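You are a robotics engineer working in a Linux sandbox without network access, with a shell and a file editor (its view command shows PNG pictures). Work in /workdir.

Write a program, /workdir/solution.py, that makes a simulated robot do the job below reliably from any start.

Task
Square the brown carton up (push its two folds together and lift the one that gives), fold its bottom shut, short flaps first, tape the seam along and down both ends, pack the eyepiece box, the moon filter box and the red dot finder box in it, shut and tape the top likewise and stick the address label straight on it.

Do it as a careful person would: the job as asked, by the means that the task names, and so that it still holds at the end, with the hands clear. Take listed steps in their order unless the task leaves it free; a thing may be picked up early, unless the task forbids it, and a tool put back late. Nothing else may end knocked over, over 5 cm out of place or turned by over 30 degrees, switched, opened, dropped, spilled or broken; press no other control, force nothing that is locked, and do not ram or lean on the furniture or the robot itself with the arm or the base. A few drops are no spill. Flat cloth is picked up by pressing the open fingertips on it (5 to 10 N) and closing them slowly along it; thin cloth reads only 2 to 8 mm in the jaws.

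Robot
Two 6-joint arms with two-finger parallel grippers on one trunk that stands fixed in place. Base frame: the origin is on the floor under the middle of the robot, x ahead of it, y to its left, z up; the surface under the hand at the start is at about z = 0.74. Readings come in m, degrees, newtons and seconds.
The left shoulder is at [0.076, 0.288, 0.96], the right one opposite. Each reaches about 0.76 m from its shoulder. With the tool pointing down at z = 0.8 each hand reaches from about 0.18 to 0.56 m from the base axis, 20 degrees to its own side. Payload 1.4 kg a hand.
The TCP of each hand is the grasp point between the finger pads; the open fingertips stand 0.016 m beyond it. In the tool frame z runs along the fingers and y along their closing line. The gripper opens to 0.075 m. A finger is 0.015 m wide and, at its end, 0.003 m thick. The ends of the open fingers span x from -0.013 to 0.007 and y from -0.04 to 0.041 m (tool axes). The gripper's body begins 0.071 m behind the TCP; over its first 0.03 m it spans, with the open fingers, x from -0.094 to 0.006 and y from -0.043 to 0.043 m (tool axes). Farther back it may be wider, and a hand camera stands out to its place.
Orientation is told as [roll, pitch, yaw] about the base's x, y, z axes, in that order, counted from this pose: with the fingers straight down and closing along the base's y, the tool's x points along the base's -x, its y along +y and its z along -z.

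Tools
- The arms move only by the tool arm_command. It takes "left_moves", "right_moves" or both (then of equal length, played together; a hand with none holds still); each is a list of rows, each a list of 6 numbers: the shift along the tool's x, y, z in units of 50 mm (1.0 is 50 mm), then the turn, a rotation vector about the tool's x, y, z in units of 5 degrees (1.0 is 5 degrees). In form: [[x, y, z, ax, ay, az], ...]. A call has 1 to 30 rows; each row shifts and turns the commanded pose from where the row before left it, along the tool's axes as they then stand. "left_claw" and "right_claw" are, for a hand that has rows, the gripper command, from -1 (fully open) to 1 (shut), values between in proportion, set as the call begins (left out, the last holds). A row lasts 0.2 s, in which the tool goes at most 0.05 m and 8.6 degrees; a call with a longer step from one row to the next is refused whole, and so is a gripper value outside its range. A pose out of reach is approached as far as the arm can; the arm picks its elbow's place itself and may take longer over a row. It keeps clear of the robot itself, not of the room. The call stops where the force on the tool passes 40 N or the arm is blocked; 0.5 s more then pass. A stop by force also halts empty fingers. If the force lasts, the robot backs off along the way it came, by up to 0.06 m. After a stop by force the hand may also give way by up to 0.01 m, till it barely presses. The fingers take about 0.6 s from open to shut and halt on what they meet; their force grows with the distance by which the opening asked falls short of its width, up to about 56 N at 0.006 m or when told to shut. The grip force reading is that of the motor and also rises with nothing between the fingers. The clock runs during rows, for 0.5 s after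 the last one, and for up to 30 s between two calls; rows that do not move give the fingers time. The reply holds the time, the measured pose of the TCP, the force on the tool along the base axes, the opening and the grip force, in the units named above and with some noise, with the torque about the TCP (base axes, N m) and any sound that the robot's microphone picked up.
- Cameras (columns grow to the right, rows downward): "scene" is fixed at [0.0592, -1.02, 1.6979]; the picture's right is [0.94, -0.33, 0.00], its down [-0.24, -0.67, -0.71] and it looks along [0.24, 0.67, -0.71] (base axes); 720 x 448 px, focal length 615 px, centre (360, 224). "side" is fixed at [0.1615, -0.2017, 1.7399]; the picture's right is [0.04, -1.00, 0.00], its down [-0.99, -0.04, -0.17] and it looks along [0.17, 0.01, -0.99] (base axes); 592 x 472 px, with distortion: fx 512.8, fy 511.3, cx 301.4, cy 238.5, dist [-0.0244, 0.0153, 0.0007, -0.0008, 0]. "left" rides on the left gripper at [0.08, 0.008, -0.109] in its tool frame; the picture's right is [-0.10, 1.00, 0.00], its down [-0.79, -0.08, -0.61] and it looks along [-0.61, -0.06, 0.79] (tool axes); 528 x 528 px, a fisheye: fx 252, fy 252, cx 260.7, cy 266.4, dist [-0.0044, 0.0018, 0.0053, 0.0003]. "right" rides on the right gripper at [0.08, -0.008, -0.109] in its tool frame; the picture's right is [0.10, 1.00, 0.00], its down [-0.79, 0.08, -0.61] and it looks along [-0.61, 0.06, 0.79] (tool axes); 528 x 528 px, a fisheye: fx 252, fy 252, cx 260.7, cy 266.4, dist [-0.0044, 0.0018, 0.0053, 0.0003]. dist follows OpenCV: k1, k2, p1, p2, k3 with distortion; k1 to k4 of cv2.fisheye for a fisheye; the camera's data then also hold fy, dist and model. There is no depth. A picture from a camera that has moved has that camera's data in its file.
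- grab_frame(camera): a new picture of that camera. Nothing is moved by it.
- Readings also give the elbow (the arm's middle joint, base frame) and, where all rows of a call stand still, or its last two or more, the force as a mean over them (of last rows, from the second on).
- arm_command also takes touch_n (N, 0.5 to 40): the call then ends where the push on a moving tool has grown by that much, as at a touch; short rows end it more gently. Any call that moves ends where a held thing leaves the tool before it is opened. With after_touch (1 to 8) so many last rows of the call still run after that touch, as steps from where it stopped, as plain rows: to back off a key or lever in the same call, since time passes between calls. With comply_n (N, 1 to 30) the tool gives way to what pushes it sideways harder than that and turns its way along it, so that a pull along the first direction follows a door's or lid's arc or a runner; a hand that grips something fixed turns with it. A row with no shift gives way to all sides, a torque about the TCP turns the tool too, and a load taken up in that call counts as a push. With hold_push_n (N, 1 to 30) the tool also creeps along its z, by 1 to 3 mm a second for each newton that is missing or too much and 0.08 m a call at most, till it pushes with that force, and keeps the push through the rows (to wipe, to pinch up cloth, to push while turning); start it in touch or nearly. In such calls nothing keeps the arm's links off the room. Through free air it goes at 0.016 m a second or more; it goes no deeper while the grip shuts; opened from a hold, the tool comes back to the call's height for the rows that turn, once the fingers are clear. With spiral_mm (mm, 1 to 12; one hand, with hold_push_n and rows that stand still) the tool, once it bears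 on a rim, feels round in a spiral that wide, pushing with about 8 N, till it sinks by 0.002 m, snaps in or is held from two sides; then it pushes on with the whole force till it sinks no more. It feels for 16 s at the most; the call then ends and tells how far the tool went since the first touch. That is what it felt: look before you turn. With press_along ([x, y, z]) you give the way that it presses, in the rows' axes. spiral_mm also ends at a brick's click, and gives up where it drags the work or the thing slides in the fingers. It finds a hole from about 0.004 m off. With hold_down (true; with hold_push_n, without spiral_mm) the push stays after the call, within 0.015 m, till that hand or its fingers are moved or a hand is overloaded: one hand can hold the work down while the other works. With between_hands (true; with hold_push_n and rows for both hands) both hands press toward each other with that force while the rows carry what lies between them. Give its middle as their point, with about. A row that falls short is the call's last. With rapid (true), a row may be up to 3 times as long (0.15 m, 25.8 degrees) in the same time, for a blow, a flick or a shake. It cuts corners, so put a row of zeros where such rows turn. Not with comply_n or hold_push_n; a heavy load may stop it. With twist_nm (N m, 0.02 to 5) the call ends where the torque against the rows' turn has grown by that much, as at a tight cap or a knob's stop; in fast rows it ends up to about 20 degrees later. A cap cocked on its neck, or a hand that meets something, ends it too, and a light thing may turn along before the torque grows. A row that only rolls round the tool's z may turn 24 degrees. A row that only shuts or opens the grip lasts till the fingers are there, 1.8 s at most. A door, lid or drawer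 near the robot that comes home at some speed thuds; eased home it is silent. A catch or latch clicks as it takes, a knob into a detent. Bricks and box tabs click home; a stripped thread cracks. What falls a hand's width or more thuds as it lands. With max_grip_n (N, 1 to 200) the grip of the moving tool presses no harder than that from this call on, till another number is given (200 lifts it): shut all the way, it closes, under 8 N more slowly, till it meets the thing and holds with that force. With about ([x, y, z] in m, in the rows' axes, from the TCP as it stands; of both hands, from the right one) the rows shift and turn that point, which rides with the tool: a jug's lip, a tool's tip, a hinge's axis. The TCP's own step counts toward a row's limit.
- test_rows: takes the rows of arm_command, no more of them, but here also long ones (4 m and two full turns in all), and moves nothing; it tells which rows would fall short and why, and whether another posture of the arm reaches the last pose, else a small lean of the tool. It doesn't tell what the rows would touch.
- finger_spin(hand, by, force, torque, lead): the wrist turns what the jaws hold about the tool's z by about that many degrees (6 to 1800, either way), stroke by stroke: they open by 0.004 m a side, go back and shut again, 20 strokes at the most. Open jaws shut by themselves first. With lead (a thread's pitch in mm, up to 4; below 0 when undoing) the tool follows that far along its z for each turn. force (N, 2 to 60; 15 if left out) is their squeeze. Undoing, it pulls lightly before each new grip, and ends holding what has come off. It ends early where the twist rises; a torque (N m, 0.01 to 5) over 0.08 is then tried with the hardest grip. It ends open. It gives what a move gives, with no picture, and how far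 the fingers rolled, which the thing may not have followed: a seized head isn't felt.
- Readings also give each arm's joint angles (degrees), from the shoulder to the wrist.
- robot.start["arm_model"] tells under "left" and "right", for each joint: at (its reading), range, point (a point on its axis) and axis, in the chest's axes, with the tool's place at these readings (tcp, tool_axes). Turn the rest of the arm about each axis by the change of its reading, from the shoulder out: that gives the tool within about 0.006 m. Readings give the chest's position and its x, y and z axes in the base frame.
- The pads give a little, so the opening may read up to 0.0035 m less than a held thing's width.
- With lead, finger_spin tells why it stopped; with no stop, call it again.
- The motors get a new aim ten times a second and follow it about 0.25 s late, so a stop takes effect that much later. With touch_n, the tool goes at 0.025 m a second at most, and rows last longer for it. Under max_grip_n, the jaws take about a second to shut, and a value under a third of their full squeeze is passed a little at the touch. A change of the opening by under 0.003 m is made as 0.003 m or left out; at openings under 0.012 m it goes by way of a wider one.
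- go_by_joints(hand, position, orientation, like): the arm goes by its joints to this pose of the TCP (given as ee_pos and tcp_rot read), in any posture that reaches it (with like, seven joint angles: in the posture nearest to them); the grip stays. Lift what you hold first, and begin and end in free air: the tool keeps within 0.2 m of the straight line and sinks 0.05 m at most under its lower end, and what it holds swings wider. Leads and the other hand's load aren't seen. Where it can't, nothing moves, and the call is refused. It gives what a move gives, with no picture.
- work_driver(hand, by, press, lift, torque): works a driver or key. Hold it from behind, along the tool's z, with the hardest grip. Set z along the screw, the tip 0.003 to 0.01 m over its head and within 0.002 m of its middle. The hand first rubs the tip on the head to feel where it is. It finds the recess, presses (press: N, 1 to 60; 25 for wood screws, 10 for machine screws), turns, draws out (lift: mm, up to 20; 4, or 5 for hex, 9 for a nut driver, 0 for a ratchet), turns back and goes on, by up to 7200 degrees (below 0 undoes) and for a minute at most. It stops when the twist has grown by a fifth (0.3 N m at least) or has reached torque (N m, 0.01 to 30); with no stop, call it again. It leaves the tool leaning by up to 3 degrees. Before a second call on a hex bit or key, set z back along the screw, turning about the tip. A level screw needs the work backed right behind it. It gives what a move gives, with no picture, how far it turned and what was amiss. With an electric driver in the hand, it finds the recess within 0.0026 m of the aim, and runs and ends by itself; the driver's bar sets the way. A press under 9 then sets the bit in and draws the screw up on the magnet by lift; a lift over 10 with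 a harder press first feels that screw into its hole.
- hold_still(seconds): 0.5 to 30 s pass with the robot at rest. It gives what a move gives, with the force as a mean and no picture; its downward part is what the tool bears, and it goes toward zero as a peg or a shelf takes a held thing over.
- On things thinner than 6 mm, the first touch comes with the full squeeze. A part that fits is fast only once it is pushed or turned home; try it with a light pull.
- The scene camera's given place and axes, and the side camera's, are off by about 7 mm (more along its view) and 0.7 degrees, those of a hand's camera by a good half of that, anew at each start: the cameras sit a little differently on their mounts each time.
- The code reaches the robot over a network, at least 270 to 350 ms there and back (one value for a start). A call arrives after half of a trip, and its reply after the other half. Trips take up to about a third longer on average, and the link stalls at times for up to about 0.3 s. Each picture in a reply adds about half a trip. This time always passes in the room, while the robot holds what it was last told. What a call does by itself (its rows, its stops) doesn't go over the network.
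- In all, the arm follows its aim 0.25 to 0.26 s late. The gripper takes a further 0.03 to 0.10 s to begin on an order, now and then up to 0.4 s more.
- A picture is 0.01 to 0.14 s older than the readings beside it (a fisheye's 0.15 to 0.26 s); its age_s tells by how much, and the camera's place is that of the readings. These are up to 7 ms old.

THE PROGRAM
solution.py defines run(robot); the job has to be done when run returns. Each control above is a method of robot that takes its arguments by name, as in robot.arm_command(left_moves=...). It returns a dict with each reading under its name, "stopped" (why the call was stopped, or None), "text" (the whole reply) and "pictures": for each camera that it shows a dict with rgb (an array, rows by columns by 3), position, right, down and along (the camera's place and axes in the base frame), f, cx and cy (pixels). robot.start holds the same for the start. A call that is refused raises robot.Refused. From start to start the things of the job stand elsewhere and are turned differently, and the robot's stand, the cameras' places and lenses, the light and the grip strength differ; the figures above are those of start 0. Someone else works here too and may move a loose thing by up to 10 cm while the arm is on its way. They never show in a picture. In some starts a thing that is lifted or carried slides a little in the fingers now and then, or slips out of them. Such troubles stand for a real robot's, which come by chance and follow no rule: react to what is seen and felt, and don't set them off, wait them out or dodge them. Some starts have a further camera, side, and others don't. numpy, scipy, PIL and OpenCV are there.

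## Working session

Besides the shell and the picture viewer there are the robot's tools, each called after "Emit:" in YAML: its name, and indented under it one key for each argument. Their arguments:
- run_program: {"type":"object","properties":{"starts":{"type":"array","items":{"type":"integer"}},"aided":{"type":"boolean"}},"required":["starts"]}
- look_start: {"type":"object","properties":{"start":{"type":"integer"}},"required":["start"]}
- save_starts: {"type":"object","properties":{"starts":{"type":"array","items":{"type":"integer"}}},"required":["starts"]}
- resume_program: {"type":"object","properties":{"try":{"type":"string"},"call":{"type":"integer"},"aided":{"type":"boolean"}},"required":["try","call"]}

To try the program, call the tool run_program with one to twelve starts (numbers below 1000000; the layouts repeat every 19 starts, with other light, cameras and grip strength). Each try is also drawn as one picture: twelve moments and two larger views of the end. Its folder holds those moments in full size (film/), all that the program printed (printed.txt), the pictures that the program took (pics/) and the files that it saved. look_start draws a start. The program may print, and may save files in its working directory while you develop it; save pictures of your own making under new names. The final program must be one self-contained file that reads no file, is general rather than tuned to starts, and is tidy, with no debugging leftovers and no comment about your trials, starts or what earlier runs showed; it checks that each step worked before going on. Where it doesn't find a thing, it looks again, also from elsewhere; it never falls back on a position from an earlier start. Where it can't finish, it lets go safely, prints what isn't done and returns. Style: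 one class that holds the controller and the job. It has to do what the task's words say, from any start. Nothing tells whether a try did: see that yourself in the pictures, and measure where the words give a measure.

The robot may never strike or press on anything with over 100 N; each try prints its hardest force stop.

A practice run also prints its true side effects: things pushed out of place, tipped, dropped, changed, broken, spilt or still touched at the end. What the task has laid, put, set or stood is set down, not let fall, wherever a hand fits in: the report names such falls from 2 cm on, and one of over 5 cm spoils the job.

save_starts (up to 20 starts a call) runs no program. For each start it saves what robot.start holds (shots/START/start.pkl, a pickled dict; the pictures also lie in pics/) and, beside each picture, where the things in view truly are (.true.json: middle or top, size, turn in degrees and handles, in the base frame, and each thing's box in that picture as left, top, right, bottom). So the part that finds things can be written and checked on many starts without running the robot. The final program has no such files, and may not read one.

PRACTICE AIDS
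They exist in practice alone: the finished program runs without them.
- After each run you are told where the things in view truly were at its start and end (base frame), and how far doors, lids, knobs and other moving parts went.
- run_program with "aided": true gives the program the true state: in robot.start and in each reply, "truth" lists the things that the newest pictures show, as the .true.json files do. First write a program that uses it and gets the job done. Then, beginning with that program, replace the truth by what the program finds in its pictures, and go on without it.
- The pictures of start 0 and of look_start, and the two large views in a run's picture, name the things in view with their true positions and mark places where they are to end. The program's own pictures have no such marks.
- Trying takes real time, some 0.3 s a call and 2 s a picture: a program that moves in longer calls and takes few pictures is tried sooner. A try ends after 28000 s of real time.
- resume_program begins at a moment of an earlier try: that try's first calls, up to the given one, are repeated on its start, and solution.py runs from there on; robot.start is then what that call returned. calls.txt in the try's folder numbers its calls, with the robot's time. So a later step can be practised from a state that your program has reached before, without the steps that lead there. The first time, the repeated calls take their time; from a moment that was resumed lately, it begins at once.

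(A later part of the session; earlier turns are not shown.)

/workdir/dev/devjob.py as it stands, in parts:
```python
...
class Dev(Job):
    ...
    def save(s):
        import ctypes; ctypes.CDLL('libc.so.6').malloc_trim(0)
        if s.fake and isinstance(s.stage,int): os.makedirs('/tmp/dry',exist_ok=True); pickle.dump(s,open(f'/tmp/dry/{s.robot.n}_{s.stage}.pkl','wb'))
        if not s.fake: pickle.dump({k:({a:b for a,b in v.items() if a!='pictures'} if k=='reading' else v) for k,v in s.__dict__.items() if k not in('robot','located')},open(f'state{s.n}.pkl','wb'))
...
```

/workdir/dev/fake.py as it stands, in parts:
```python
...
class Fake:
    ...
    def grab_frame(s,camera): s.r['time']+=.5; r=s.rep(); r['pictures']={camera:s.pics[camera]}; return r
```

```bash
cd /workdir; python - <<'E'
from PIL import Image
import glob
d='runs/082_start190/pics/'
import os
names=sorted(os.listdir(d))
sel=[n for n in names if n.endswith('.png') and 445<=int(n.split('_')[0])<=526]
print(sel)
trip=[('445_left','446_right','447_scene'),('460_left','461_right','462_scene'),('476_left','477_right','478_scene'),('498_left','499_right','500_scene')]
W=Image.new('RGB',(1500,4*400))
for i,t in enumerate(trip):
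    for j,n in enumerate(t):
        im=Image.open(d+n+'.png')
        if 'scene' in n: im=im.crop((230,30,560,300)).resize((490,400))
        else: im=im.crop((14,14,514,414))
        W.paste(im,(j*500,i*400))
W.save('/tmp/v.png')
E
```

```text
['445_left.png', '446_right.png', '447_scene.png', '460_left.png', '461_right.png', '462_scene.png', '476_left.png', '477_right.png', '478_scene.png', '498_left.png', '499_right.png', '500_scene.png', '519_left.png', '520_right.png', '521_scene.png', '524_left.png', '525_right.png', '526_scene.png']
```

View /tmp/v.png

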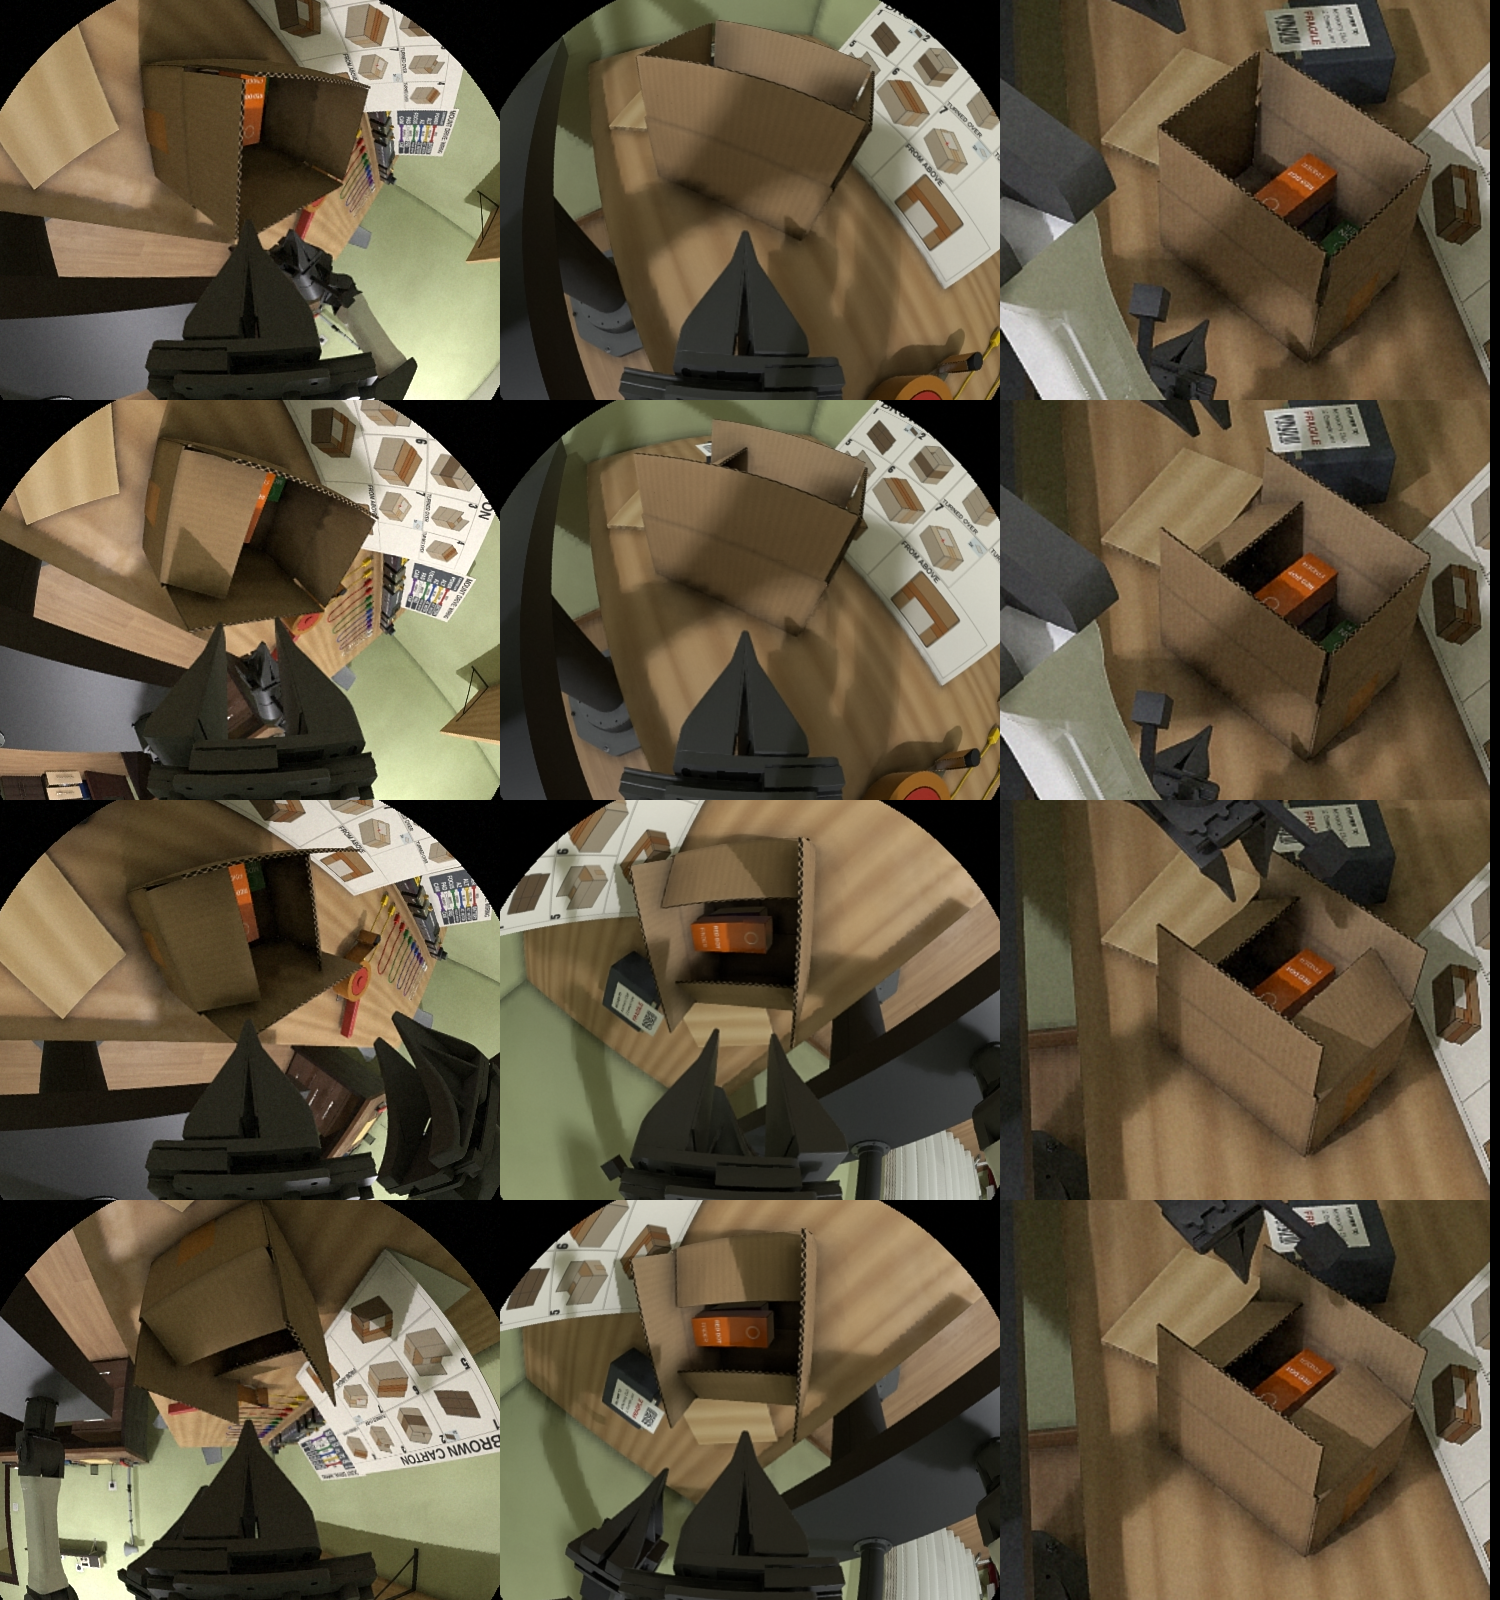

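```bash
cd /workdir; sed -n 420,830p src/g_job.py
```

```text
    def packing_place(self):
        """A place for the open carton where the left hand can reach its floor and, if possible, the goods beside it."""
        station, options = flaps_at(self.cheapest(self.stations(RESTING), lambda _: 0), range(4, 8), 90), []
        for x, y, yaw in itertools.product(np.arange(0.3, 0.53, 0.02), np.arange(-0.21, 0.02, 0.02), range(105, 156, 10)):
            carton = station.changed([0, 1, 3], (x, y, yaw))
            beyond, overhang = max(np.hypot(x - 0.06, y - 0.3) - 0.49, 0), max(-self.inside_edge(carton, 0.11, 0.08), 0)
            if beyond < 0.1 and overhang < 0.028 and (room := self.room(carton, "carton")) > 0.015:
                lacks = vec(beyond / 0.035, overhang / 0.015, max(0.08 - room, 0) / 0.02, norm(carton.centre - station.centre) / 0.1)
                options.append((lacks @ lacks, carton))

        def rate(carton):
            total = plan(squeezing(self.hands, [carton], ZERO, 1), self.boxes("carton"))
            for name in GOODS:
                if total < np.inf and name in self.things:
                    costs, farther = (self.stowing_costs(name, carton.changed(1, carton.centre[1] - miss)) for miss in (0, 0.01))
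                    costs = {grip: np.clip(farther[grip], cost, cost + 10) for grip, cost in costs.items()}
                    direct, restaged = self.taking_cost(name, [self.things[name]], costs, carton), min(costs.values()) + 8
                    total += direct if direct <= restaged else min(direct, restaged + self.taking_cost(name, [self.things[name]], MOVING_GRIPS, carton))
            return total

        return self.cheapest(options, rate)

    def restage(self, name, costs):
        """Moves a box to a free place on the table from which it can be taken for stowing."""
        box, options = self.things[name], []
        for x, y, yaw in itertools.product(np.arange(0.26, 0.5, 0.03), np.arange(0.1, 0.42, 0.03), range(-90, 91, 30)):
            there = box.changed(slice(4), (x, y, TABLE + box.state[8] / 2, box.yaw + yaw))
            if self.inside_edge(there, 0.02, 0.05) > 0.02 and self.room(there, name) > 0.03:
                options.append(((norm(there.centre - box.centre) / 0.15) ** 2 + (yaw / 90) ** 2, there))
        there = self.cheapest(options, lambda there: self.taking_cost(name, [there], costs, self.carton)
                              + self.taking_cost(name, [box, there], MOVING_GRIPS, self.carton))
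        self.take(name, LEFT, self.box_ways([box, there], MOVING_GRIPS), box.state[6], force=35)
        self.put(there)
        self.find(name, LEFT)

    def lay_flat(self, name):
        """Tips a box that has fallen on its side back onto its face."""
        box, size, ways = self.things[name], GOODS[name][0], []
        for way in (box.axes[:, 1], -box.axes[:, 1]):
            flat = box.changed([0, 1, 2, 6, 7, 8], (*(box.centre + 0.036 * way + (size[2] - box.state[8]) / 2 * Z), *size))
            ways.append((max(0.01 - self.room(raised(flat, BOARD[2]), name), 0) / 0.002, (tipping(self.hands[LEFT], box, way), flat)))
        self.park(RIGHT)
        reach, flat = self.cheapest(ways, lambda way: self.plan(way[0], but=[name], beside=True))
        self.begin(reach)
        self.settle({reach: reach.steps[1]})
        self.carry_on([reach], 2)
        self.things[name] = flat
        self.find(name, LEFT)
        if self.things[name].state[8] > size[2]:
            raise Unfinished(f"the {name} stays on its side")

    def lower_in(self, name):
        if self.things[name].state[8] > GOODS[name][0][2]:
            self.lay_flat(name)
        if min(self.stowing_costs(name, self.carton).values()) > 16:
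            self.shift(self.carton.changed(slice(4), self.packing_place().state[:4]))
        width, costs = self.things[name].state[6], self.stowing_costs(name, self.carton)
        if self.taking_cost(name, [self.things[name]], costs, self.carton) > min(costs.values()) + 7:
            self.restage(name, costs)
        self.take(name, LEFT, self.box_ways([self.things[name]], costs), width, force=35)
        reach = self.cheapest(stowing(self.hands[LEFT], self.carton, *self.stowage(name)), lambda reach: self.plan(reach, beside=True), 30)
        self.begin(reach)
        self.aim_at("carton", reach)
        self.settle({reach: reach.steps[1]}, STEADY)
        self.carry_on([reach], 2, speed=0.06)
        if self.where(reach, reach.steps[2])[2] > reach.steps[2].point[2] + 0.025:
            self.follow({reach: reach.steps[1::-1]}, STEADY)
            raise Unfinished(f"the {name} caught on its way into the carton")
        self.set_down(reach, width + 0.006)

    def stow(self, name):
        def place():
            return (self.things[name].centre - self.carton.centre) @ self.carton.axes

        def inside():
            return (abs(place()) < vec(LENGTH, WIDTH, HEIGHT) / 2).all()

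        try:
            self.find(name, LEFT)
        except Unfinished:
            if not inside():  # A box that was set down inside and shows nowhere else lies in the shade of the walls.
                raise
        if not inside():
            self.lower_in(name)
            sight = self.track(self.carton, sides={LEFT: Z})
            box, score = sight.locate([raised(self.things[name], -0.008)], (0.035, 0.035, 30), (0.01, 0.01, 0.004, 5), self.carton.boxes)
            if score < 0.25:
                raise Unfinished(f"the {name} does not show in the carton")
            self.things[name] = box
        self.misses.append(place() - STOWAGE[name][0] * X)
        del self.things[name]

    # ------------------------------------------------------------ taping

    def gun_place(self, sight, options, rate):
        """The best of the places for the gun, away from whatever else shows on the table around it."""
        def outline(gun):
            return gun.boxes + placed([GUN_PLATE], gun.centre, gun.axes)

        gun, edge = self.things["gun"], self.things["table"].centre[0]
        points = gun.centre * (X + Y) + TABLE * Z + np.mgrid[-0.22:0.22:0.004, -0.34:0.04:0.004, :1].reshape(3, -1).T
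        known = [box._replace(half=box.half + 0.012) for box in self.boxes("table", "wall") + outline(gun)]
        litter = np.vstack([sight.odd(points[points[:, 0] > edge + 0.02], known) + 0.02 * Z, ZERO])
        return self.cheapest([(cost + np.maximum(1 - distance(litter, outline(there)) / 0.025, 0).sum(), there)
                              for cost, there in options], rate, 60)

    def gun_rest(self, sight):
        """A place near the gun's own where it lies turned so that it can be taken for taping."""
        home, options = self.gun_home or self.things["gun"], []
        for x, y, yaw in itertools.product(np.arange(-0.09, 0.03, 0.02), np.arange(-0.02, 0.09, 0.02), range(35, 76, 10)):
            gun = home.changed([0, 1, 3], (*(home.centre[:2] + (x, y)), yaw))
            if self.inside_edge(gun, 0, 0) > 0.06:
                options.append(((max(0.12 - self.room(gun, "gun"), 0) / 0.03) ** 2 + (np.hypot(x, y - 0.02) / 0.05) ** 2, gun))
        return self.gun_place(sight, options, lambda gun: self.gun_cost([gun], {TAPING_GRIP: 0})
                              + self.gun_cost([self.things["gun"], gun], TURNING_GRIPS))

    def gun_aside(self, sight, target):
        """A place for the gun that is well away from the flat carton and from the target to which that is to be drawn."""
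        gun, carton, options = self.things["gun"], np.vstack([self.carton.points, target.points]), []
        for x, y, yaw in itertools.product(np.arange(-0.07, 0.04, 0.015), np.arange(-0.16, 0, 0.015), range(-15, 91, 15)):
            there = gun.changed(slice(4), gun.state[:4] + (x, y, 0, yaw))
            if self.inside_edge(there, 0, 0) > 0.1:
                options.append(((max(0.065 - distance(carton, there.boxes).min(), 0) / 0.012) ** 2 + (np.hypot(x, y) / 0.1) ** 2, there))
        return self.gun_place(sight, options, lambda there: self.gun_cost([gun, there], TURNING_GRIPS))

    def gun_ways(self, guns, costs):
        """Ways to take the gun, given in one or more poses, with each of the grips, whose further costs are given."""
        for grip, cost in costs.items():
            reach = taking(self.hands[RIGHT].set(GUN_OPENING), guns, gun_grip(*grip))
            reach.dislike += cost
            yield reach

    def gun_cost(self, guns, costs):
        return self.least_cost(self.gun_ways(guns, costs), self.boxes("gun"))

    def take_gun(self, costs, *targets):
        self.take("gun", RIGHT, self.gun_ways([self.things["gun"], *targets], costs), HANDLE, GUN_WEIGHT)
        self.gun_home = self.gun_home or self.load.origin

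    def move_gun(self, target):
        self.take_gun(TURNING_GRIPS, target)
        self.put(target)
        self.find("gun", RIGHT)

    def return_gun(self):
        if self.gun_home:
            self.find("gun", RIGHT)
            self.move_gun(self.gun_home)
            gun = self.things["gun"]
            if norm(gun.centre - self.gun_home.centre) > 0.025 or abs(wrapped(gun.yaw - self.gun_home.yaw)) > 15:
                raise Unfinished("the gun is not back in its place")

    def line_up(self, *guns):
        """Looks along the seam at the gun and makes up for how far its roller is to one side. Says whether it sits as it was taken."""
        arm, held, holding, across = self.arm(RIGHT), self.held(RIGHT), self.hands[RIGHT], heading(self.carton.yaw + 90)
        roller, spread = held.centre + held.axes @ ROLLER, vec(0.012, 0.012, 0.008, 3, 3, 3)
        gun = Thing(partial(placed, held.boxes, -roller, np.eye(3)), roller)
        self.face(roller + 0.04 * Z, {LEFT: heading(self.carton.yaw) + 0.8 * Z}, 0.2)
        self.hands[RIGHT] = holding.set(holding.width)
        sight = self.glance([LEFT])
        self.hands[RIGHT] = holding
        carton = sight.locate([self.carton], (0.014, 0.014, 0), others=gun.boxes)[0]
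        gun = sight.locate([gun], (0.03, 0.03, 0), spread, carton.boxes)[0]
        (carton, gun), scores = sight.fit([carton, gun], [ON_TABLE, spread], reaches=(3, 2, 2))
        error = (gun.centre - carton.centre) @ carton.axes[:, 1] - (roller - self.carton.centre) @ across
        if min(scores) > 0.33:
            for reach in guns:
                reach.at = (roller + error * across - arm.tcp) @ arm.axes
        return scores[1] > 0.33 and abs(error) < 0.036

    def roll(self, gun, steps, speed=GENTLE, rest=0):
        """Rolls the gun through the steps and steers it back onto the seam after each."""
        across = heading(self.carton.yaw + 90)
        for step in steps:
            self.follow({gun: [step]}, speed, 0.7 * np.outer(across, across), rest)

    def roll_onto_top(self, gun, below, above, on):
        """Feels for the wall at the step below its edge, and rolls round that edge, higher each time it catches."""
        seam = heading(self.carton.yaw)
        self.roll(gun, [below], 0.07)
        start = self.where(gun, below)
        gun.bias = gun.bias + seam * dot(start - below.point, seam)
        for lift in range(4):
            self.follow({gun: [above._replace(point=above.point + lift * (0.005 * Z + 0.004 * seam))]}, 0.03)
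            if dot(self.where(gun, above) - start, seam) > 0.011:
                self.roll(gun, [on._replace(point=on.point + lift * 0.004 * seam)])
                if dot(self.where(gun, on) - start, seam) > 0.014:
                    return
        raise Unfinished("the gun's roller caught on an edge")

    def roll_off_top(self, gun, edge):
        """Rolls on till the roller drops off the top, and takes its last place there for the edge."""
        seam, top = heading(self.carton.yaw), self.where(gun, edge)
        for shift in np.arange(-0.016, 0.05, 0.011):
            self.roll(gun, [edge._replace(point=edge.point + shift * seam)])
            if self.where(gun, edge)[2] < top[2] - 0.008:
                miss = top + PLY * Z - edge.point
                gun.bias = gun.bias + seam * dot(miss, seam) + Z * miss[2]
                return
            top = self.where(gun, edge)
        raise Unfinished("the gun's roller did not get off the top")

    def hold_down(self, reach, step):
        """Brings a fingertip straight down on the step's place, and only then presses."""
        self.close_in({reach: lifted(step, 0.02)}, STEADY, 0.004)
        self.follow({reach: [lifted(step, 0, 0.1), step]}, STEADY)

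    def lay_tape(self):
        (gun, astride), (onward, beside) = stages = taping(self.hands, self.carton)
        for reaches in stages:
            self.plan(*reaches, but=["carton"])
        seam = heading(self.carton.yaw)
        self.begin(gun, astride)
        self.settle({gun: gun.steps[0]})
        if not self.line_up(gun, onward) and not self.failed:
            raise Unfinished("the gun has turned in the fingers")
        self.begin(astride)
        self.settle({gun: gun.steps[1], astride: astride.steps[0]}, STEADY)
        self.carry_on([astride], 1, 2, 0.06)
        self.hands[LEFT] = astride.hand.set(0.046)
        if not self.carry_on([astride], 2):
            raise Unfinished("the flaps could not be pressed shut")
        self.carton, self.sounds, free = flaps_at(self.carton, range(4), 90), "", gun.bias
        self.roll(gun, gun.steps[2:3], rest=3)
        self.roll(gun, gun.steps[3:5])
        if "rip" not in self.sounds:
            raise Unfinished("no tape was heard to run off on the first end")
        self.roll_onto_top(gun, *gun.steps[5:8])
        self.roll(gun, gun.steps[8:])
        if norm(self.where(gun, gun.steps[-1]) - gun.steps[-1].point) > 0.04:
            raise Unfinished("the tape did not get onto the top")
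        self.follow({astride: astride.steps[::-1]}, 0.12)
        self.line_up(onward)
        self.begin(beside)
        onward.bias = gun.bias + seam * dot(free - gun.bias, seam)
        self.roll(onward, onward.steps[1:4], 0.07)
        wide, close = beside.steps[4::2]
        self.hold_down(beside, wide)
        self.roll_off_top(onward, onward.steps[4])
        self.roll(onward, onward.steps[5:6])
        self.follow({beside: [lifted(wide, 0), lifted(wide, 0.02)]}, 0.12)
        self.hold_down(beside, close)
        self.roll(onward, onward.steps[6:8])
        self.carry_on([onward], 8, 10)
        self.carry_on([onward], 10, speed=STEADY)
        self.follow({beside: [lifted(close, 0), lifted(close, 0.02), beside.steps[0]]}, 0.12)

    def taped(self):
        """Whether the tape shows along the seam and down the end where it was cut."""
        shut = flaps_at(self.carton, range(4), 90)
        sight = self.track(shut, scans=[(FLAPS + flap, range(90, 39, -10)) for flap in (FAR, NEAR)],
                           sides={**SIDES, LEFT: heading(shut.yaw) + 0.7 * Z}, away=0.25)
        spots = [(along, LID, Z) for along in np.linspace(-0.09, 0.09, 7)]
        spots += [(LENGTH / 2 + PLY, LID - down, X) for down in (0.015, 0.025, 0.035)]
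        for along, up, normal in spots:
            points = self.carton.centre + vec(*[(along, across, up) for across in (-0.011, 0.011, -0.046, 0.046)]) @ self.carton.axes.T
            if sight.redder(points[:2], points[2:], self.carton.axes @ normal) < 0.2:
                return False
        self.carton = flaps_at(self.carton, range(4), 90)
        return True

    def tape(self):
        if self.carton.state[FLAPS + FAR] > 75 and self.taped():
            return
        self.fold((FAR, NEAR), FOLDED, 2)
        self.bring_to_station()
        sight = self.find("gun", RIGHT)
        if self.gun_cost([self.things["gun"]], {TAPING_GRIP: 0}) > 8:
            self.move_gun(self.gun_rest(sight))
        self.take_gun({TAPING_GRIP: 0})
        self.lay_tape()
        self.put(self.load.origin)
        if not self.taped():
            raise Unfinished("the tape does not run all the way")

    # ------------------------------------------------------------ labelling

    def label_place(self, aside):
        """The label on the top, along the seam and mostly on one flap."""
        return Thing(solid, self.carton.centre + self.carton.axes @ vec(0, aside, LID + LABEL[2]), self.carton.yaw + 90, shape=LABEL, colour="white")

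    def label_way(self):
        """The best grip on the label and the best side of the seam for it."""
        def rate(option):
            return (plan([peeling(self.hands[LEFT], self.things["feeder"], option[0])], self.boxes("feeder"))
                    + plan([labelling(self.hands[LEFT], self.label_place(option[1]), option[0])], self.boxes()))

        return self.cheapest([((azimuth / 25) ** 2, (label_grip(azimuth, flip), aside))
                              for azimuth in range(-60, 46, 15) for flip in (0, 180) for aside in (0.024, -0.024)], rate, 32)

    def label_stayed(self, sight):
        """Whether the label shows on its feeder more than in the fingers."""
        spots = vec(*itertools.product((-0.02, 0, 0.02), (-0.015, 0, 0.015), [0.001]))
        on_feeder, in_fingers = (sight.share(label.centre + spots @ label.axes.T, "white", self.boxes("feeder", "carton"))
                                 for label in (self.things["feeder"], self.held(LEFT)))
        return on_feeder > in_fingers

    def peel_label(self, grip):
        feeder = self.things["feeder"]
        peeler, = self.best_way([[peeling(self.hands[LEFT], feeder, grip)]], ["feeder"], beside=True)
        self.begin(peeler)
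        self.aim_at("feeder", peeler)
        self.settle({peeler: peeler.steps[1]})
        label = Thing(solid, ZERO, shape=LABEL, colour="white")
        self.grip(peeler.hand.set(0, in_tool(label, PINCH - TIP * grip[:, 2], grip)))
        self.load = Load("label", LEFT, self.held(LEFT), 0.02)
        self.carry_on([peeler], 2)

    def held(self, hand):
        """The thing in the hand, where it is now."""
        arm, held = self.arm(hand), self.hands[hand].held
        return held.posed(arm.tcp + arm.axes @ held.centre, arm.axes @ held.axes)

    def press(self, label, places):
        """Presses on the label at these places along it, and stays on the last."""
        presser, = self.best_way([[pressing(self.hands[RIGHT], label, places, 8)]], beside=True)
        self.begin(presser)
        self.carry_on([presser], 1, -1)

    def hover_label(self, goal, grip):
        layer, = self.best_way([[labelling(self.hands[LEFT], goal, grip)]], ())
        layer.hand = self.hands[LEFT]
        self.begin(layer)
        return layer

    def stick_label(self):
        self.park(RIGHT)
        self.find("feeder", LEFT)
        grip, aside = self.label_way()
        self.peel_label(grip)
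        self.hover_label(self.label_place(aside), grip)
        if self.label_stayed(self.track(self.carton, sides={RIGHT: SIDES[RIGHT]})):
            self.grip(self.hands[LEFT].set(0.02))
            self.load = None
            raise Unfinished("the label stayed on its feeder")
        goal = self.label_place(aside)
        layer = self.hover_label(goal, grip)
        self.close_in({layer: layer.steps[0]})
        layer.axes = turn(Z, wrapped(goal.yaw - self.held(LEFT).yaw, 180)) @ layer.axes
        self.carry_on([layer], 1, 4)
        self.press(goal, (0.045, 0.026, 0.007))
        self.grip(layer.hand.set(0.014))
        layer.hand, self.load = self.hands[LEFT], None
        self.carry_on([layer], 4, 5)
        self.carry_on([layer], 5, speed=STEADY)
        self.withdraw({RIGHT: 0.02 * Z})
        self.park(LEFT)
        self.press(goal, (-0.012, -0.03, -0.047))
        self.withdraw({RIGHT: 0.04 * Z})

    def check_label(self):
        sight = self.track(self.carton)
        label, score = sight.locate([self.label_place(0)], (0.05, 0.05, 20))
        if score < 0.45 or abs(wrapped(label.yaw - self.carton.yaw - 90, 180)) > 5:
            raise Unfinished("the label is not straight on the carton")

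    # ------------------------------------------------------------ the whole job

    def let_go(self):
        """Takes the hands off the work and puts a load back where it came from."""
        if not self.withdraw({name: 0.035 * Z - 0.02 * self.arm(name).axes[:, 2] for name in HANDS}):
            for name in HANDS:
                any(self.withdraw({name: shift}) for shift in (vec(0.01, 0, 0.04), vec(0.035, 0, 0.03), vec(-0.02, 0, 0.03)))
        if self.load:
            self.put(self.load.origin)

    def steps(self):
        def shutting(end):
            return [(f"fold the short {end} flaps", self.fold_short_flaps), (f"fold the long {end} flaps", self.fold_long_flaps),
                    (f"tape the {end}", self.tape)]

        return [("find the things", self.survey), ("square the carton up", self.square),
                ("stand it bottom up", partial(self.stand_up, self.station, STANDING)), *shutting("bottom"),
                ("lay it down", self.lay_down), ("stand it on its bottom", partial(self.stand_up, self.packing_place)),
                *((f"pack the {name}", partial(self.stow, name)) for name in STOWAGE),
                *shutting("top"), ("put the tape gun back", self.return_gun), ("stick the label on", self.stick_label),
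                ("check the label", self.check_label), ("take the hands away", partial(self.park, *HANDS))]

    def do(self, words, step):
        """Tries a step till it works, a few times at most and each time in another way, and says whether it did."""
        self.failed = ()
        for attempt in range(7):
            try:
                self.begun = ()
                if attempt and "carton" in self.things:
                    self.track(self.carton, scans=[(FLAPS + flap, range(-28, 113, 4)) for flap in range(4) if not self.lies()])
                step()
                return True
            except Unfinished as trouble:
                print(f"Trying to {words}: {trouble}.")
            self.failed += self.begun
            with contextlib.suppress(Unfinished):
                self.let_go()
        return False

    def run(self):
        steps = self.steps()
        while steps and self.do(*steps[0]):
            del steps[0]
        if steps:
            with contextlib.suppress(Unfinished):
                self.park(*HANDS)
            print("Not done: " + "; ".join(words for words, _ in steps) + ".")


def run(robot):
    Job(robot).run()
```

```bash
cd /workdir; cat src/b_things.py | head -90; cat > solution.py <<'E'
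import numpy as np
from PIL import Image
def run(robot):
    s = robot.start
    for k in ("left_ee_pos", "left_tcp_rot", "left_force", "right_ee_pos", "right_tcp_rot", "right_force", "left_joint angles", "right_joint angles"):
        print(k, s.get(k))
    for cam in ("scene", "left", "right", "side"):
        try:
            r = robot.grab_frame(camera=cam)
        except robot.Refused as e:
            continue
        for t in r.get("truth", []):
            if any(w in str(t.get("name")) for w in ("carton", "box")):
                print(cam, {k: v for k, v in t.items() if k not in ("box",)})
E
```

```text
# ---------------------------------------------------------------- the things

LENGTH, WIDTH, HEIGHT, FLAP, PLY = 0.21, 0.15, 0.101, 0.075, 0.0035
HINGE, LID = (0.051, 0.047), 0.0527
GOODS = {"eyepiece box": ((0.044, 0.075, 0.044), "blue"),
         "moon filter box": ((0.045, 0.05, 0.025), "green"),
         "red dot finder box": ((0.04, 0.1, 0.04), "orange")}
BOARD = (0.19, 0.12, 0.009)
LABEL = (0.076, 0.114, 0.0006)
BUTT, REEL, ROLLER = vec(-0.14, -0.017, 0), vec(0.036, 0.01, 0), vec(0.1415, -0.05, 0)
GUN_PLATE = block((0.06, -0.022, 0), (0.18, 0.05, 0.058), turn(Z, -10))


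@lru_cache(64)
def carton_parts(corner, *flaps):
    """Four walls, four upper flaps and four lower flaps, each four in the order -y, +x, +y, -x."""
    half_side = WIDTH / 2 * heading(corner)
    corners = [x * LENGTH / 2 * X + y * half_side for x, y in ((-1, -1), (1, -1), (1, 1), (-1, 1))]
    parts = [None] * 12
    for i in range(4):
        start, end = corners[i], corners[(i + 1) % 4]
        middle, along, span = (start + end) / 2, unit(end - start), norm(end - start)
        out = vec(along[1], -along[0], 0)
        parts[i] = block(middle + out * PLY / 2, (span, PLY, HEIGHT), np.column_stack([along, -out, Z]))
        for index, up in ((i, Z), (4 + i, -Z)):
            way, face = up * cos(flaps[index]) - out * sin(flaps[index]), out * cos(flaps[index]) + up * sin(flaps[index])
            parts[4 + index] = block(middle + HINGE[i % 2] * up + FLAP / 2 * way + PLY / 2 * cos(flaps[index]) * out,
                                     (span - 0.008, PLY, FLAP), np.column_stack([along, face, way]))
    return parts


def drum(centre, radius, height, count):
    width = 2 * radius * np.tan(np.pi / 2 / count)
    return [block(centre, (2 * radius, width, height), turn(Z, 180 * i / count)) for i in range(count)]


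def solid(*size):
    return [block((0, 0, 0), size)]


@lru_cache
def gun_parts():
    return [block((-0.088, -0.017, 0), (0.128, 0.02, 0.03)), *drum(REEL, 0.052, 0.047, 6),
            *drum(REEL, 0.035, 0.053, 5), block(ROLLER, (0.022, 0.022, 0.052))]


def feeder_parts():
    return [block((0, 0, 0), LABEL), block((0, 0.029, -0.039), (0.117, 0.107, 0.072))]


def sign_parts():
    return [block((0.074, 0, 0.128), (0.002, 0.418, 0.296), turn(Y, 30))]


def table_parts():
    """The top, from its front corner at the room's wall."""
    return [block((0.4, -0.8, -0.02), (0.8, 1.6, 0.04))]


def wall_parts():
    return [block((0.4, 0.115, 0.5), (1.6, 0.2, 1.4))]


class Thing:
    """Boxes with a state: x, y, z, yaw, pitch, roll and the numbers that its shape depends on."""

    def __init__(self, parts, position, yaw=0, pitch=0, roll=0, shape=(), colour=None):
        self.parts, self.colour = parts, colour
        self.state = vec(*position, yaw, pitch, roll, *shape)

    @property
    def centre(self):
        return self.state[:3].copy()

    @property
    def yaw(self):
        return self.state[3]

    @property
    def axes(self):
        return Rotation.from_euler("ZYX", self.state[3:6], degrees=True).as_matrix()

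    @property
    def boxes(self):
        return placed(self.parts(*self.state[6:]), self.centre, self.axes)

    @property
    def face(self):
        """Points on the upper face of its first box, which is the one that has its colour."""
```

Emit:
resume_program:
  try: "082_start190"
  call: 462
  aided: true

```text
start 190: the program ran to its end; ended at 861 s after 4 calls; force stops 0; side effects: parcel left top is still touched; parcel right top is still touched; picture: runs/083_start190/film.png
truly, at the start (base frame, m): brown carton middle [0.328, -0.199, 0.742], turned -67.0 degrees; eyepiece box middle [0.395, 0.116, 0.771], turned -128.0 degrees; brown carton inside top [0.287, -0.217, 0.818], turned -67.0 degrees; moon filter box middle [0.352, 0.061, 0.761], turned -128.0 degrees; red dot finder box middle [0.309, 0.006, 0.769], turned -128.0 degrees; address label middle [0.515, 0.108, 0.815], turned -92.0 degrees; brown carton back wall middle [0.388, -0.337, 0.751], turned to 178.0 degrees (shut 90.0, open 0.0); goods board middle [0.352, 0.061, 0.744], turned -128.0 degrees; brown carton back bottom flap middle [0.306, -0.372, 0.751], turned to 0.0 degrees (shut 90.0, open 0.0); brown carton back top flap middle [0.469, -0.302, 0.751], turned to 0.0 degrees (shut 90.0, open 0.0); brown carton right bottom flap middle [0.322, -0.398, 0.744], turned to -0.0 degrees (shut 90.0, open 0.0); brown carton right top flap middle [0.478, -0.331, 0.744], turned to -0.0 degrees (shut 90.0, open 0.0); brown carton left wall middle [0.316, -0.172, 0.748], turned to 2.0 degrees (shut 90.0, open 0.0); brown carton front bottom flap middle [0.246, -0.235, 0.742], turned to 0.0 degrees (shut 90.0, open 0.0); brown carton front top flap middle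 [0.409, -0.164, 0.742], turned to 0.0 degrees (shut 90.0, open 0.0); brown carton left bottom flap middle [0.238, -0.206, 0.748], turned to 0.0 degrees (shut 90.0, open 0.0)
truly, at the end (base frame, m): brown carton middle [0.482, -0.114, 0.792], turned -53.0 degrees; eyepiece box middle [0.437, -0.139, 0.765], turned 130.0 degrees; moon filter box middle [0.493, -0.176, 0.76], turned 131.0 degrees; red dot finder box middle [0.434, -0.14, 0.807], turned 128.0 degrees; address label middle [0.515, 0.108, 0.815], turned -92.0 degrees; brown carton right top flap middle [0.467, -0.223, 0.818], turned to 123.5 degrees (shut 90.0, open 0.0); brown carton left top flap middle [0.382, -0.107, 0.834], turned to 97.9 degrees (shut 90.0, open 0.0); brown carton right wall middle [0.487, -0.248, 0.792], turned to 87.4 degrees (shut 90.0, open 0.0); brown carton left wall middle [0.358, -0.078, 0.792], turned to 87.4 degrees (shut 90.0, open 0.0); brown carton front top flap middle [0.481, -0.114, 0.881], turned to 0.4 degrees (shut 90.0, open 0.0); brown carton back wall middle [0.363, -0.212, 0.792], turned to 92.6 degrees (shut 90.0, open 0.0); brown carton back top flap middle [0.363, -0.212, 0.881], turned to 0.3 degrees (shut 90.0, open 0.0); brown carton left bottom flap middle [0.382, -0.107, 0.746], turned to 89.9 degrees (shut 90.0, open 0.0); brown carton back bottom flap middle [0.394, -0.189, 0.742], turned to 90.0 degrees (shut 90.0, open 0.0); brown carton front bottom flap middle [0.451, -0.137, 0.742], turned to 90.0 degrees (shut 90.0, open 0.0); goods board middle [0.352, 0.061, 0.744], turned -128.0 degrees
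truly, parts that move: brown carton back wall turns from 90 (shut) to 0 (open) degrees: 178 at the start, 45 to 178 on the way, 92.6 at the end; brown carton back bottom flap turns from 90 (shut) to 0 (open) degrees: 0 at the start, -5.8 to 90.3 on the way, 90 at the end; brown carton back top flap turns from 90 (shut) to 0 (open) degrees: 0 at the start, -1.1 to 4.1 on the way, 0.3 at the end; brown carton right bottom flap turns from 90 (shut) to 0 (open) degrees: -0 at the start, -0 to 145.4 on the way, 89.7 at the end; brown carton right top flap turns from 90 (shut) to 0 (open) degrees: -0 at the start, -0 to 128 on the way, 123.5 at the end; brown carton left wall turns from 90 (shut) to 0 (open) degrees: 2 at the start, 2 to 135 on the way, 87.4 at the end; brown carton front bottom flap turns from 90 (shut) to 0 (open) degrees: 0 at the start, -2.2 to 90.4 on the way, 90 at the end; brown carton front top flap turns from 90 (shut) to 0 (open) degrees: 0 at the start, -3 to 3.5 on the way, 0.4 at the end
'name': 'moon filter box', 'centre': [0.493, -0.176, 0.76], 'size': [0.045, 0.05, 0.025], 'yaw': 131.0, 'tilt': 0, 'foot_top_z': [0.747, 0.772]}
side {'name': 'red dot finder box', 'centre': [0.434, -0.14, 0.807], 'size': [0.04, 0.1, 0.04], 'yaw': 128.0, 'tilt': 1, 'foot_top_z': [0.787, 0.828]}
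side {'name': 'brown carton right top flap', 'centre': [0.467, -0.223, 0.818], 'handles': [[0.451, -0.204, 0.802]], 'moves': 'turns', 'axis': [-0.77, -0.64, 0.0], 'pivot': [0.487, -0.248, 0.839], 'now': 123.5, 'shut_open': [90.0, 0.0]}
side {'name': 'brown carton left top flap', 'centre': [0.382, -0.107, 0.834], 'handles': [[0.401, -0.13, 0.83]], 'moves': 'turns', 'axis': [0.77, 0.64, 0.0], 'pivot': [0.358, -0.078, 0.839], 'now': 97.9, 'shut_open': [90.0, 0.0]}
side {'name': 'brown carton right wall', 'centre': [0.487, -0.248, 0.792], 'moves': 'turns', 'axis': [0.0, 0.0, -1.0], 'pivot': [0.544, -0.199, 0.792], 'now': 87.4, 'shut_open': [90.0, 0.0]}
side {'name': 'brown carton left wall', 'centre': [0.358, -0.078, 0.792], 'moves': 'turns', 'axis': [0.0, 0.0, -1.0], 'pivot': [0.301, -0.127, 0.792], 'now': 87.4, 'shut_open': [90.0, 0.0]}
side {'name': 'brown carton front top flap', 'centre': [0.481, -0.114, 0.881], 'handles': [[0.481, -0.114, 0.911]], 'moves': 'turns', 'axis': [0.6, -0.8, 0.0], 'pivot': [0.482, -0.114, 0.843], 'now': 0.4, 'shut_open': [90.0, 0.0]}
side {'name': 'brown carton back wall', 'centre': [0.363, -0.212, 0.792], 'moves': 'turns', 'axis': [0.0, 0.0, -1.0], 'pivot': [0.428, -0.294, 0.792], 'now': 92.6, 'shut_open': [90.0, 0.0]}
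side {'name': 'brown carton back top flap', 'centre': [0.363, -0.212, 0.881], 'handles': [[0.363, -0.211, 0.911]], 'moves': 'turns', 'axis': [-0.6, 0.8, 0.0], 'pivot': [0.363, -0.212, 0.843], 'now': 0.3, 'shut_open': [90.0, 0.0]}
side {'name': 'brown carton left bottom flap', 'centre': [0.382, -0.107, 0.746], 'handles': [[0.383, -0.145, 0.745]], 'moves': 'turns', 'axis': [-0.77, -0.64, 0.0], 'pivot': [0.358, -0.078, 0.746], 'now': 89.9, 'shut_open': [90.0, 0.0]}
side {'name': 'brown carton back bottom flap', 'centre': [0.394, -0.189, 0.742], 'handles': [[0.438, -0.198, 0.742]], 'moves': 'turns', 'axis': [0.6, -0.8, 0.0], 'pivot': [0.363, -0.212, 0.742], 'now': 90.0, 'shut_open': [90.0, 0.0]}
side {'name': 'brown carton front bottom flap', 'centre': [0.451, -0.137, 0.742], 'handles': [[0.407, -0.128, 0.742]], 'moves': 'turns', 'axis': [-0.6, 0.8, 0.0], 'pivot': [0.482, -0.114, 0.742], 'now': 90.0, 'shut_open': [90.0, 0.0]}
```

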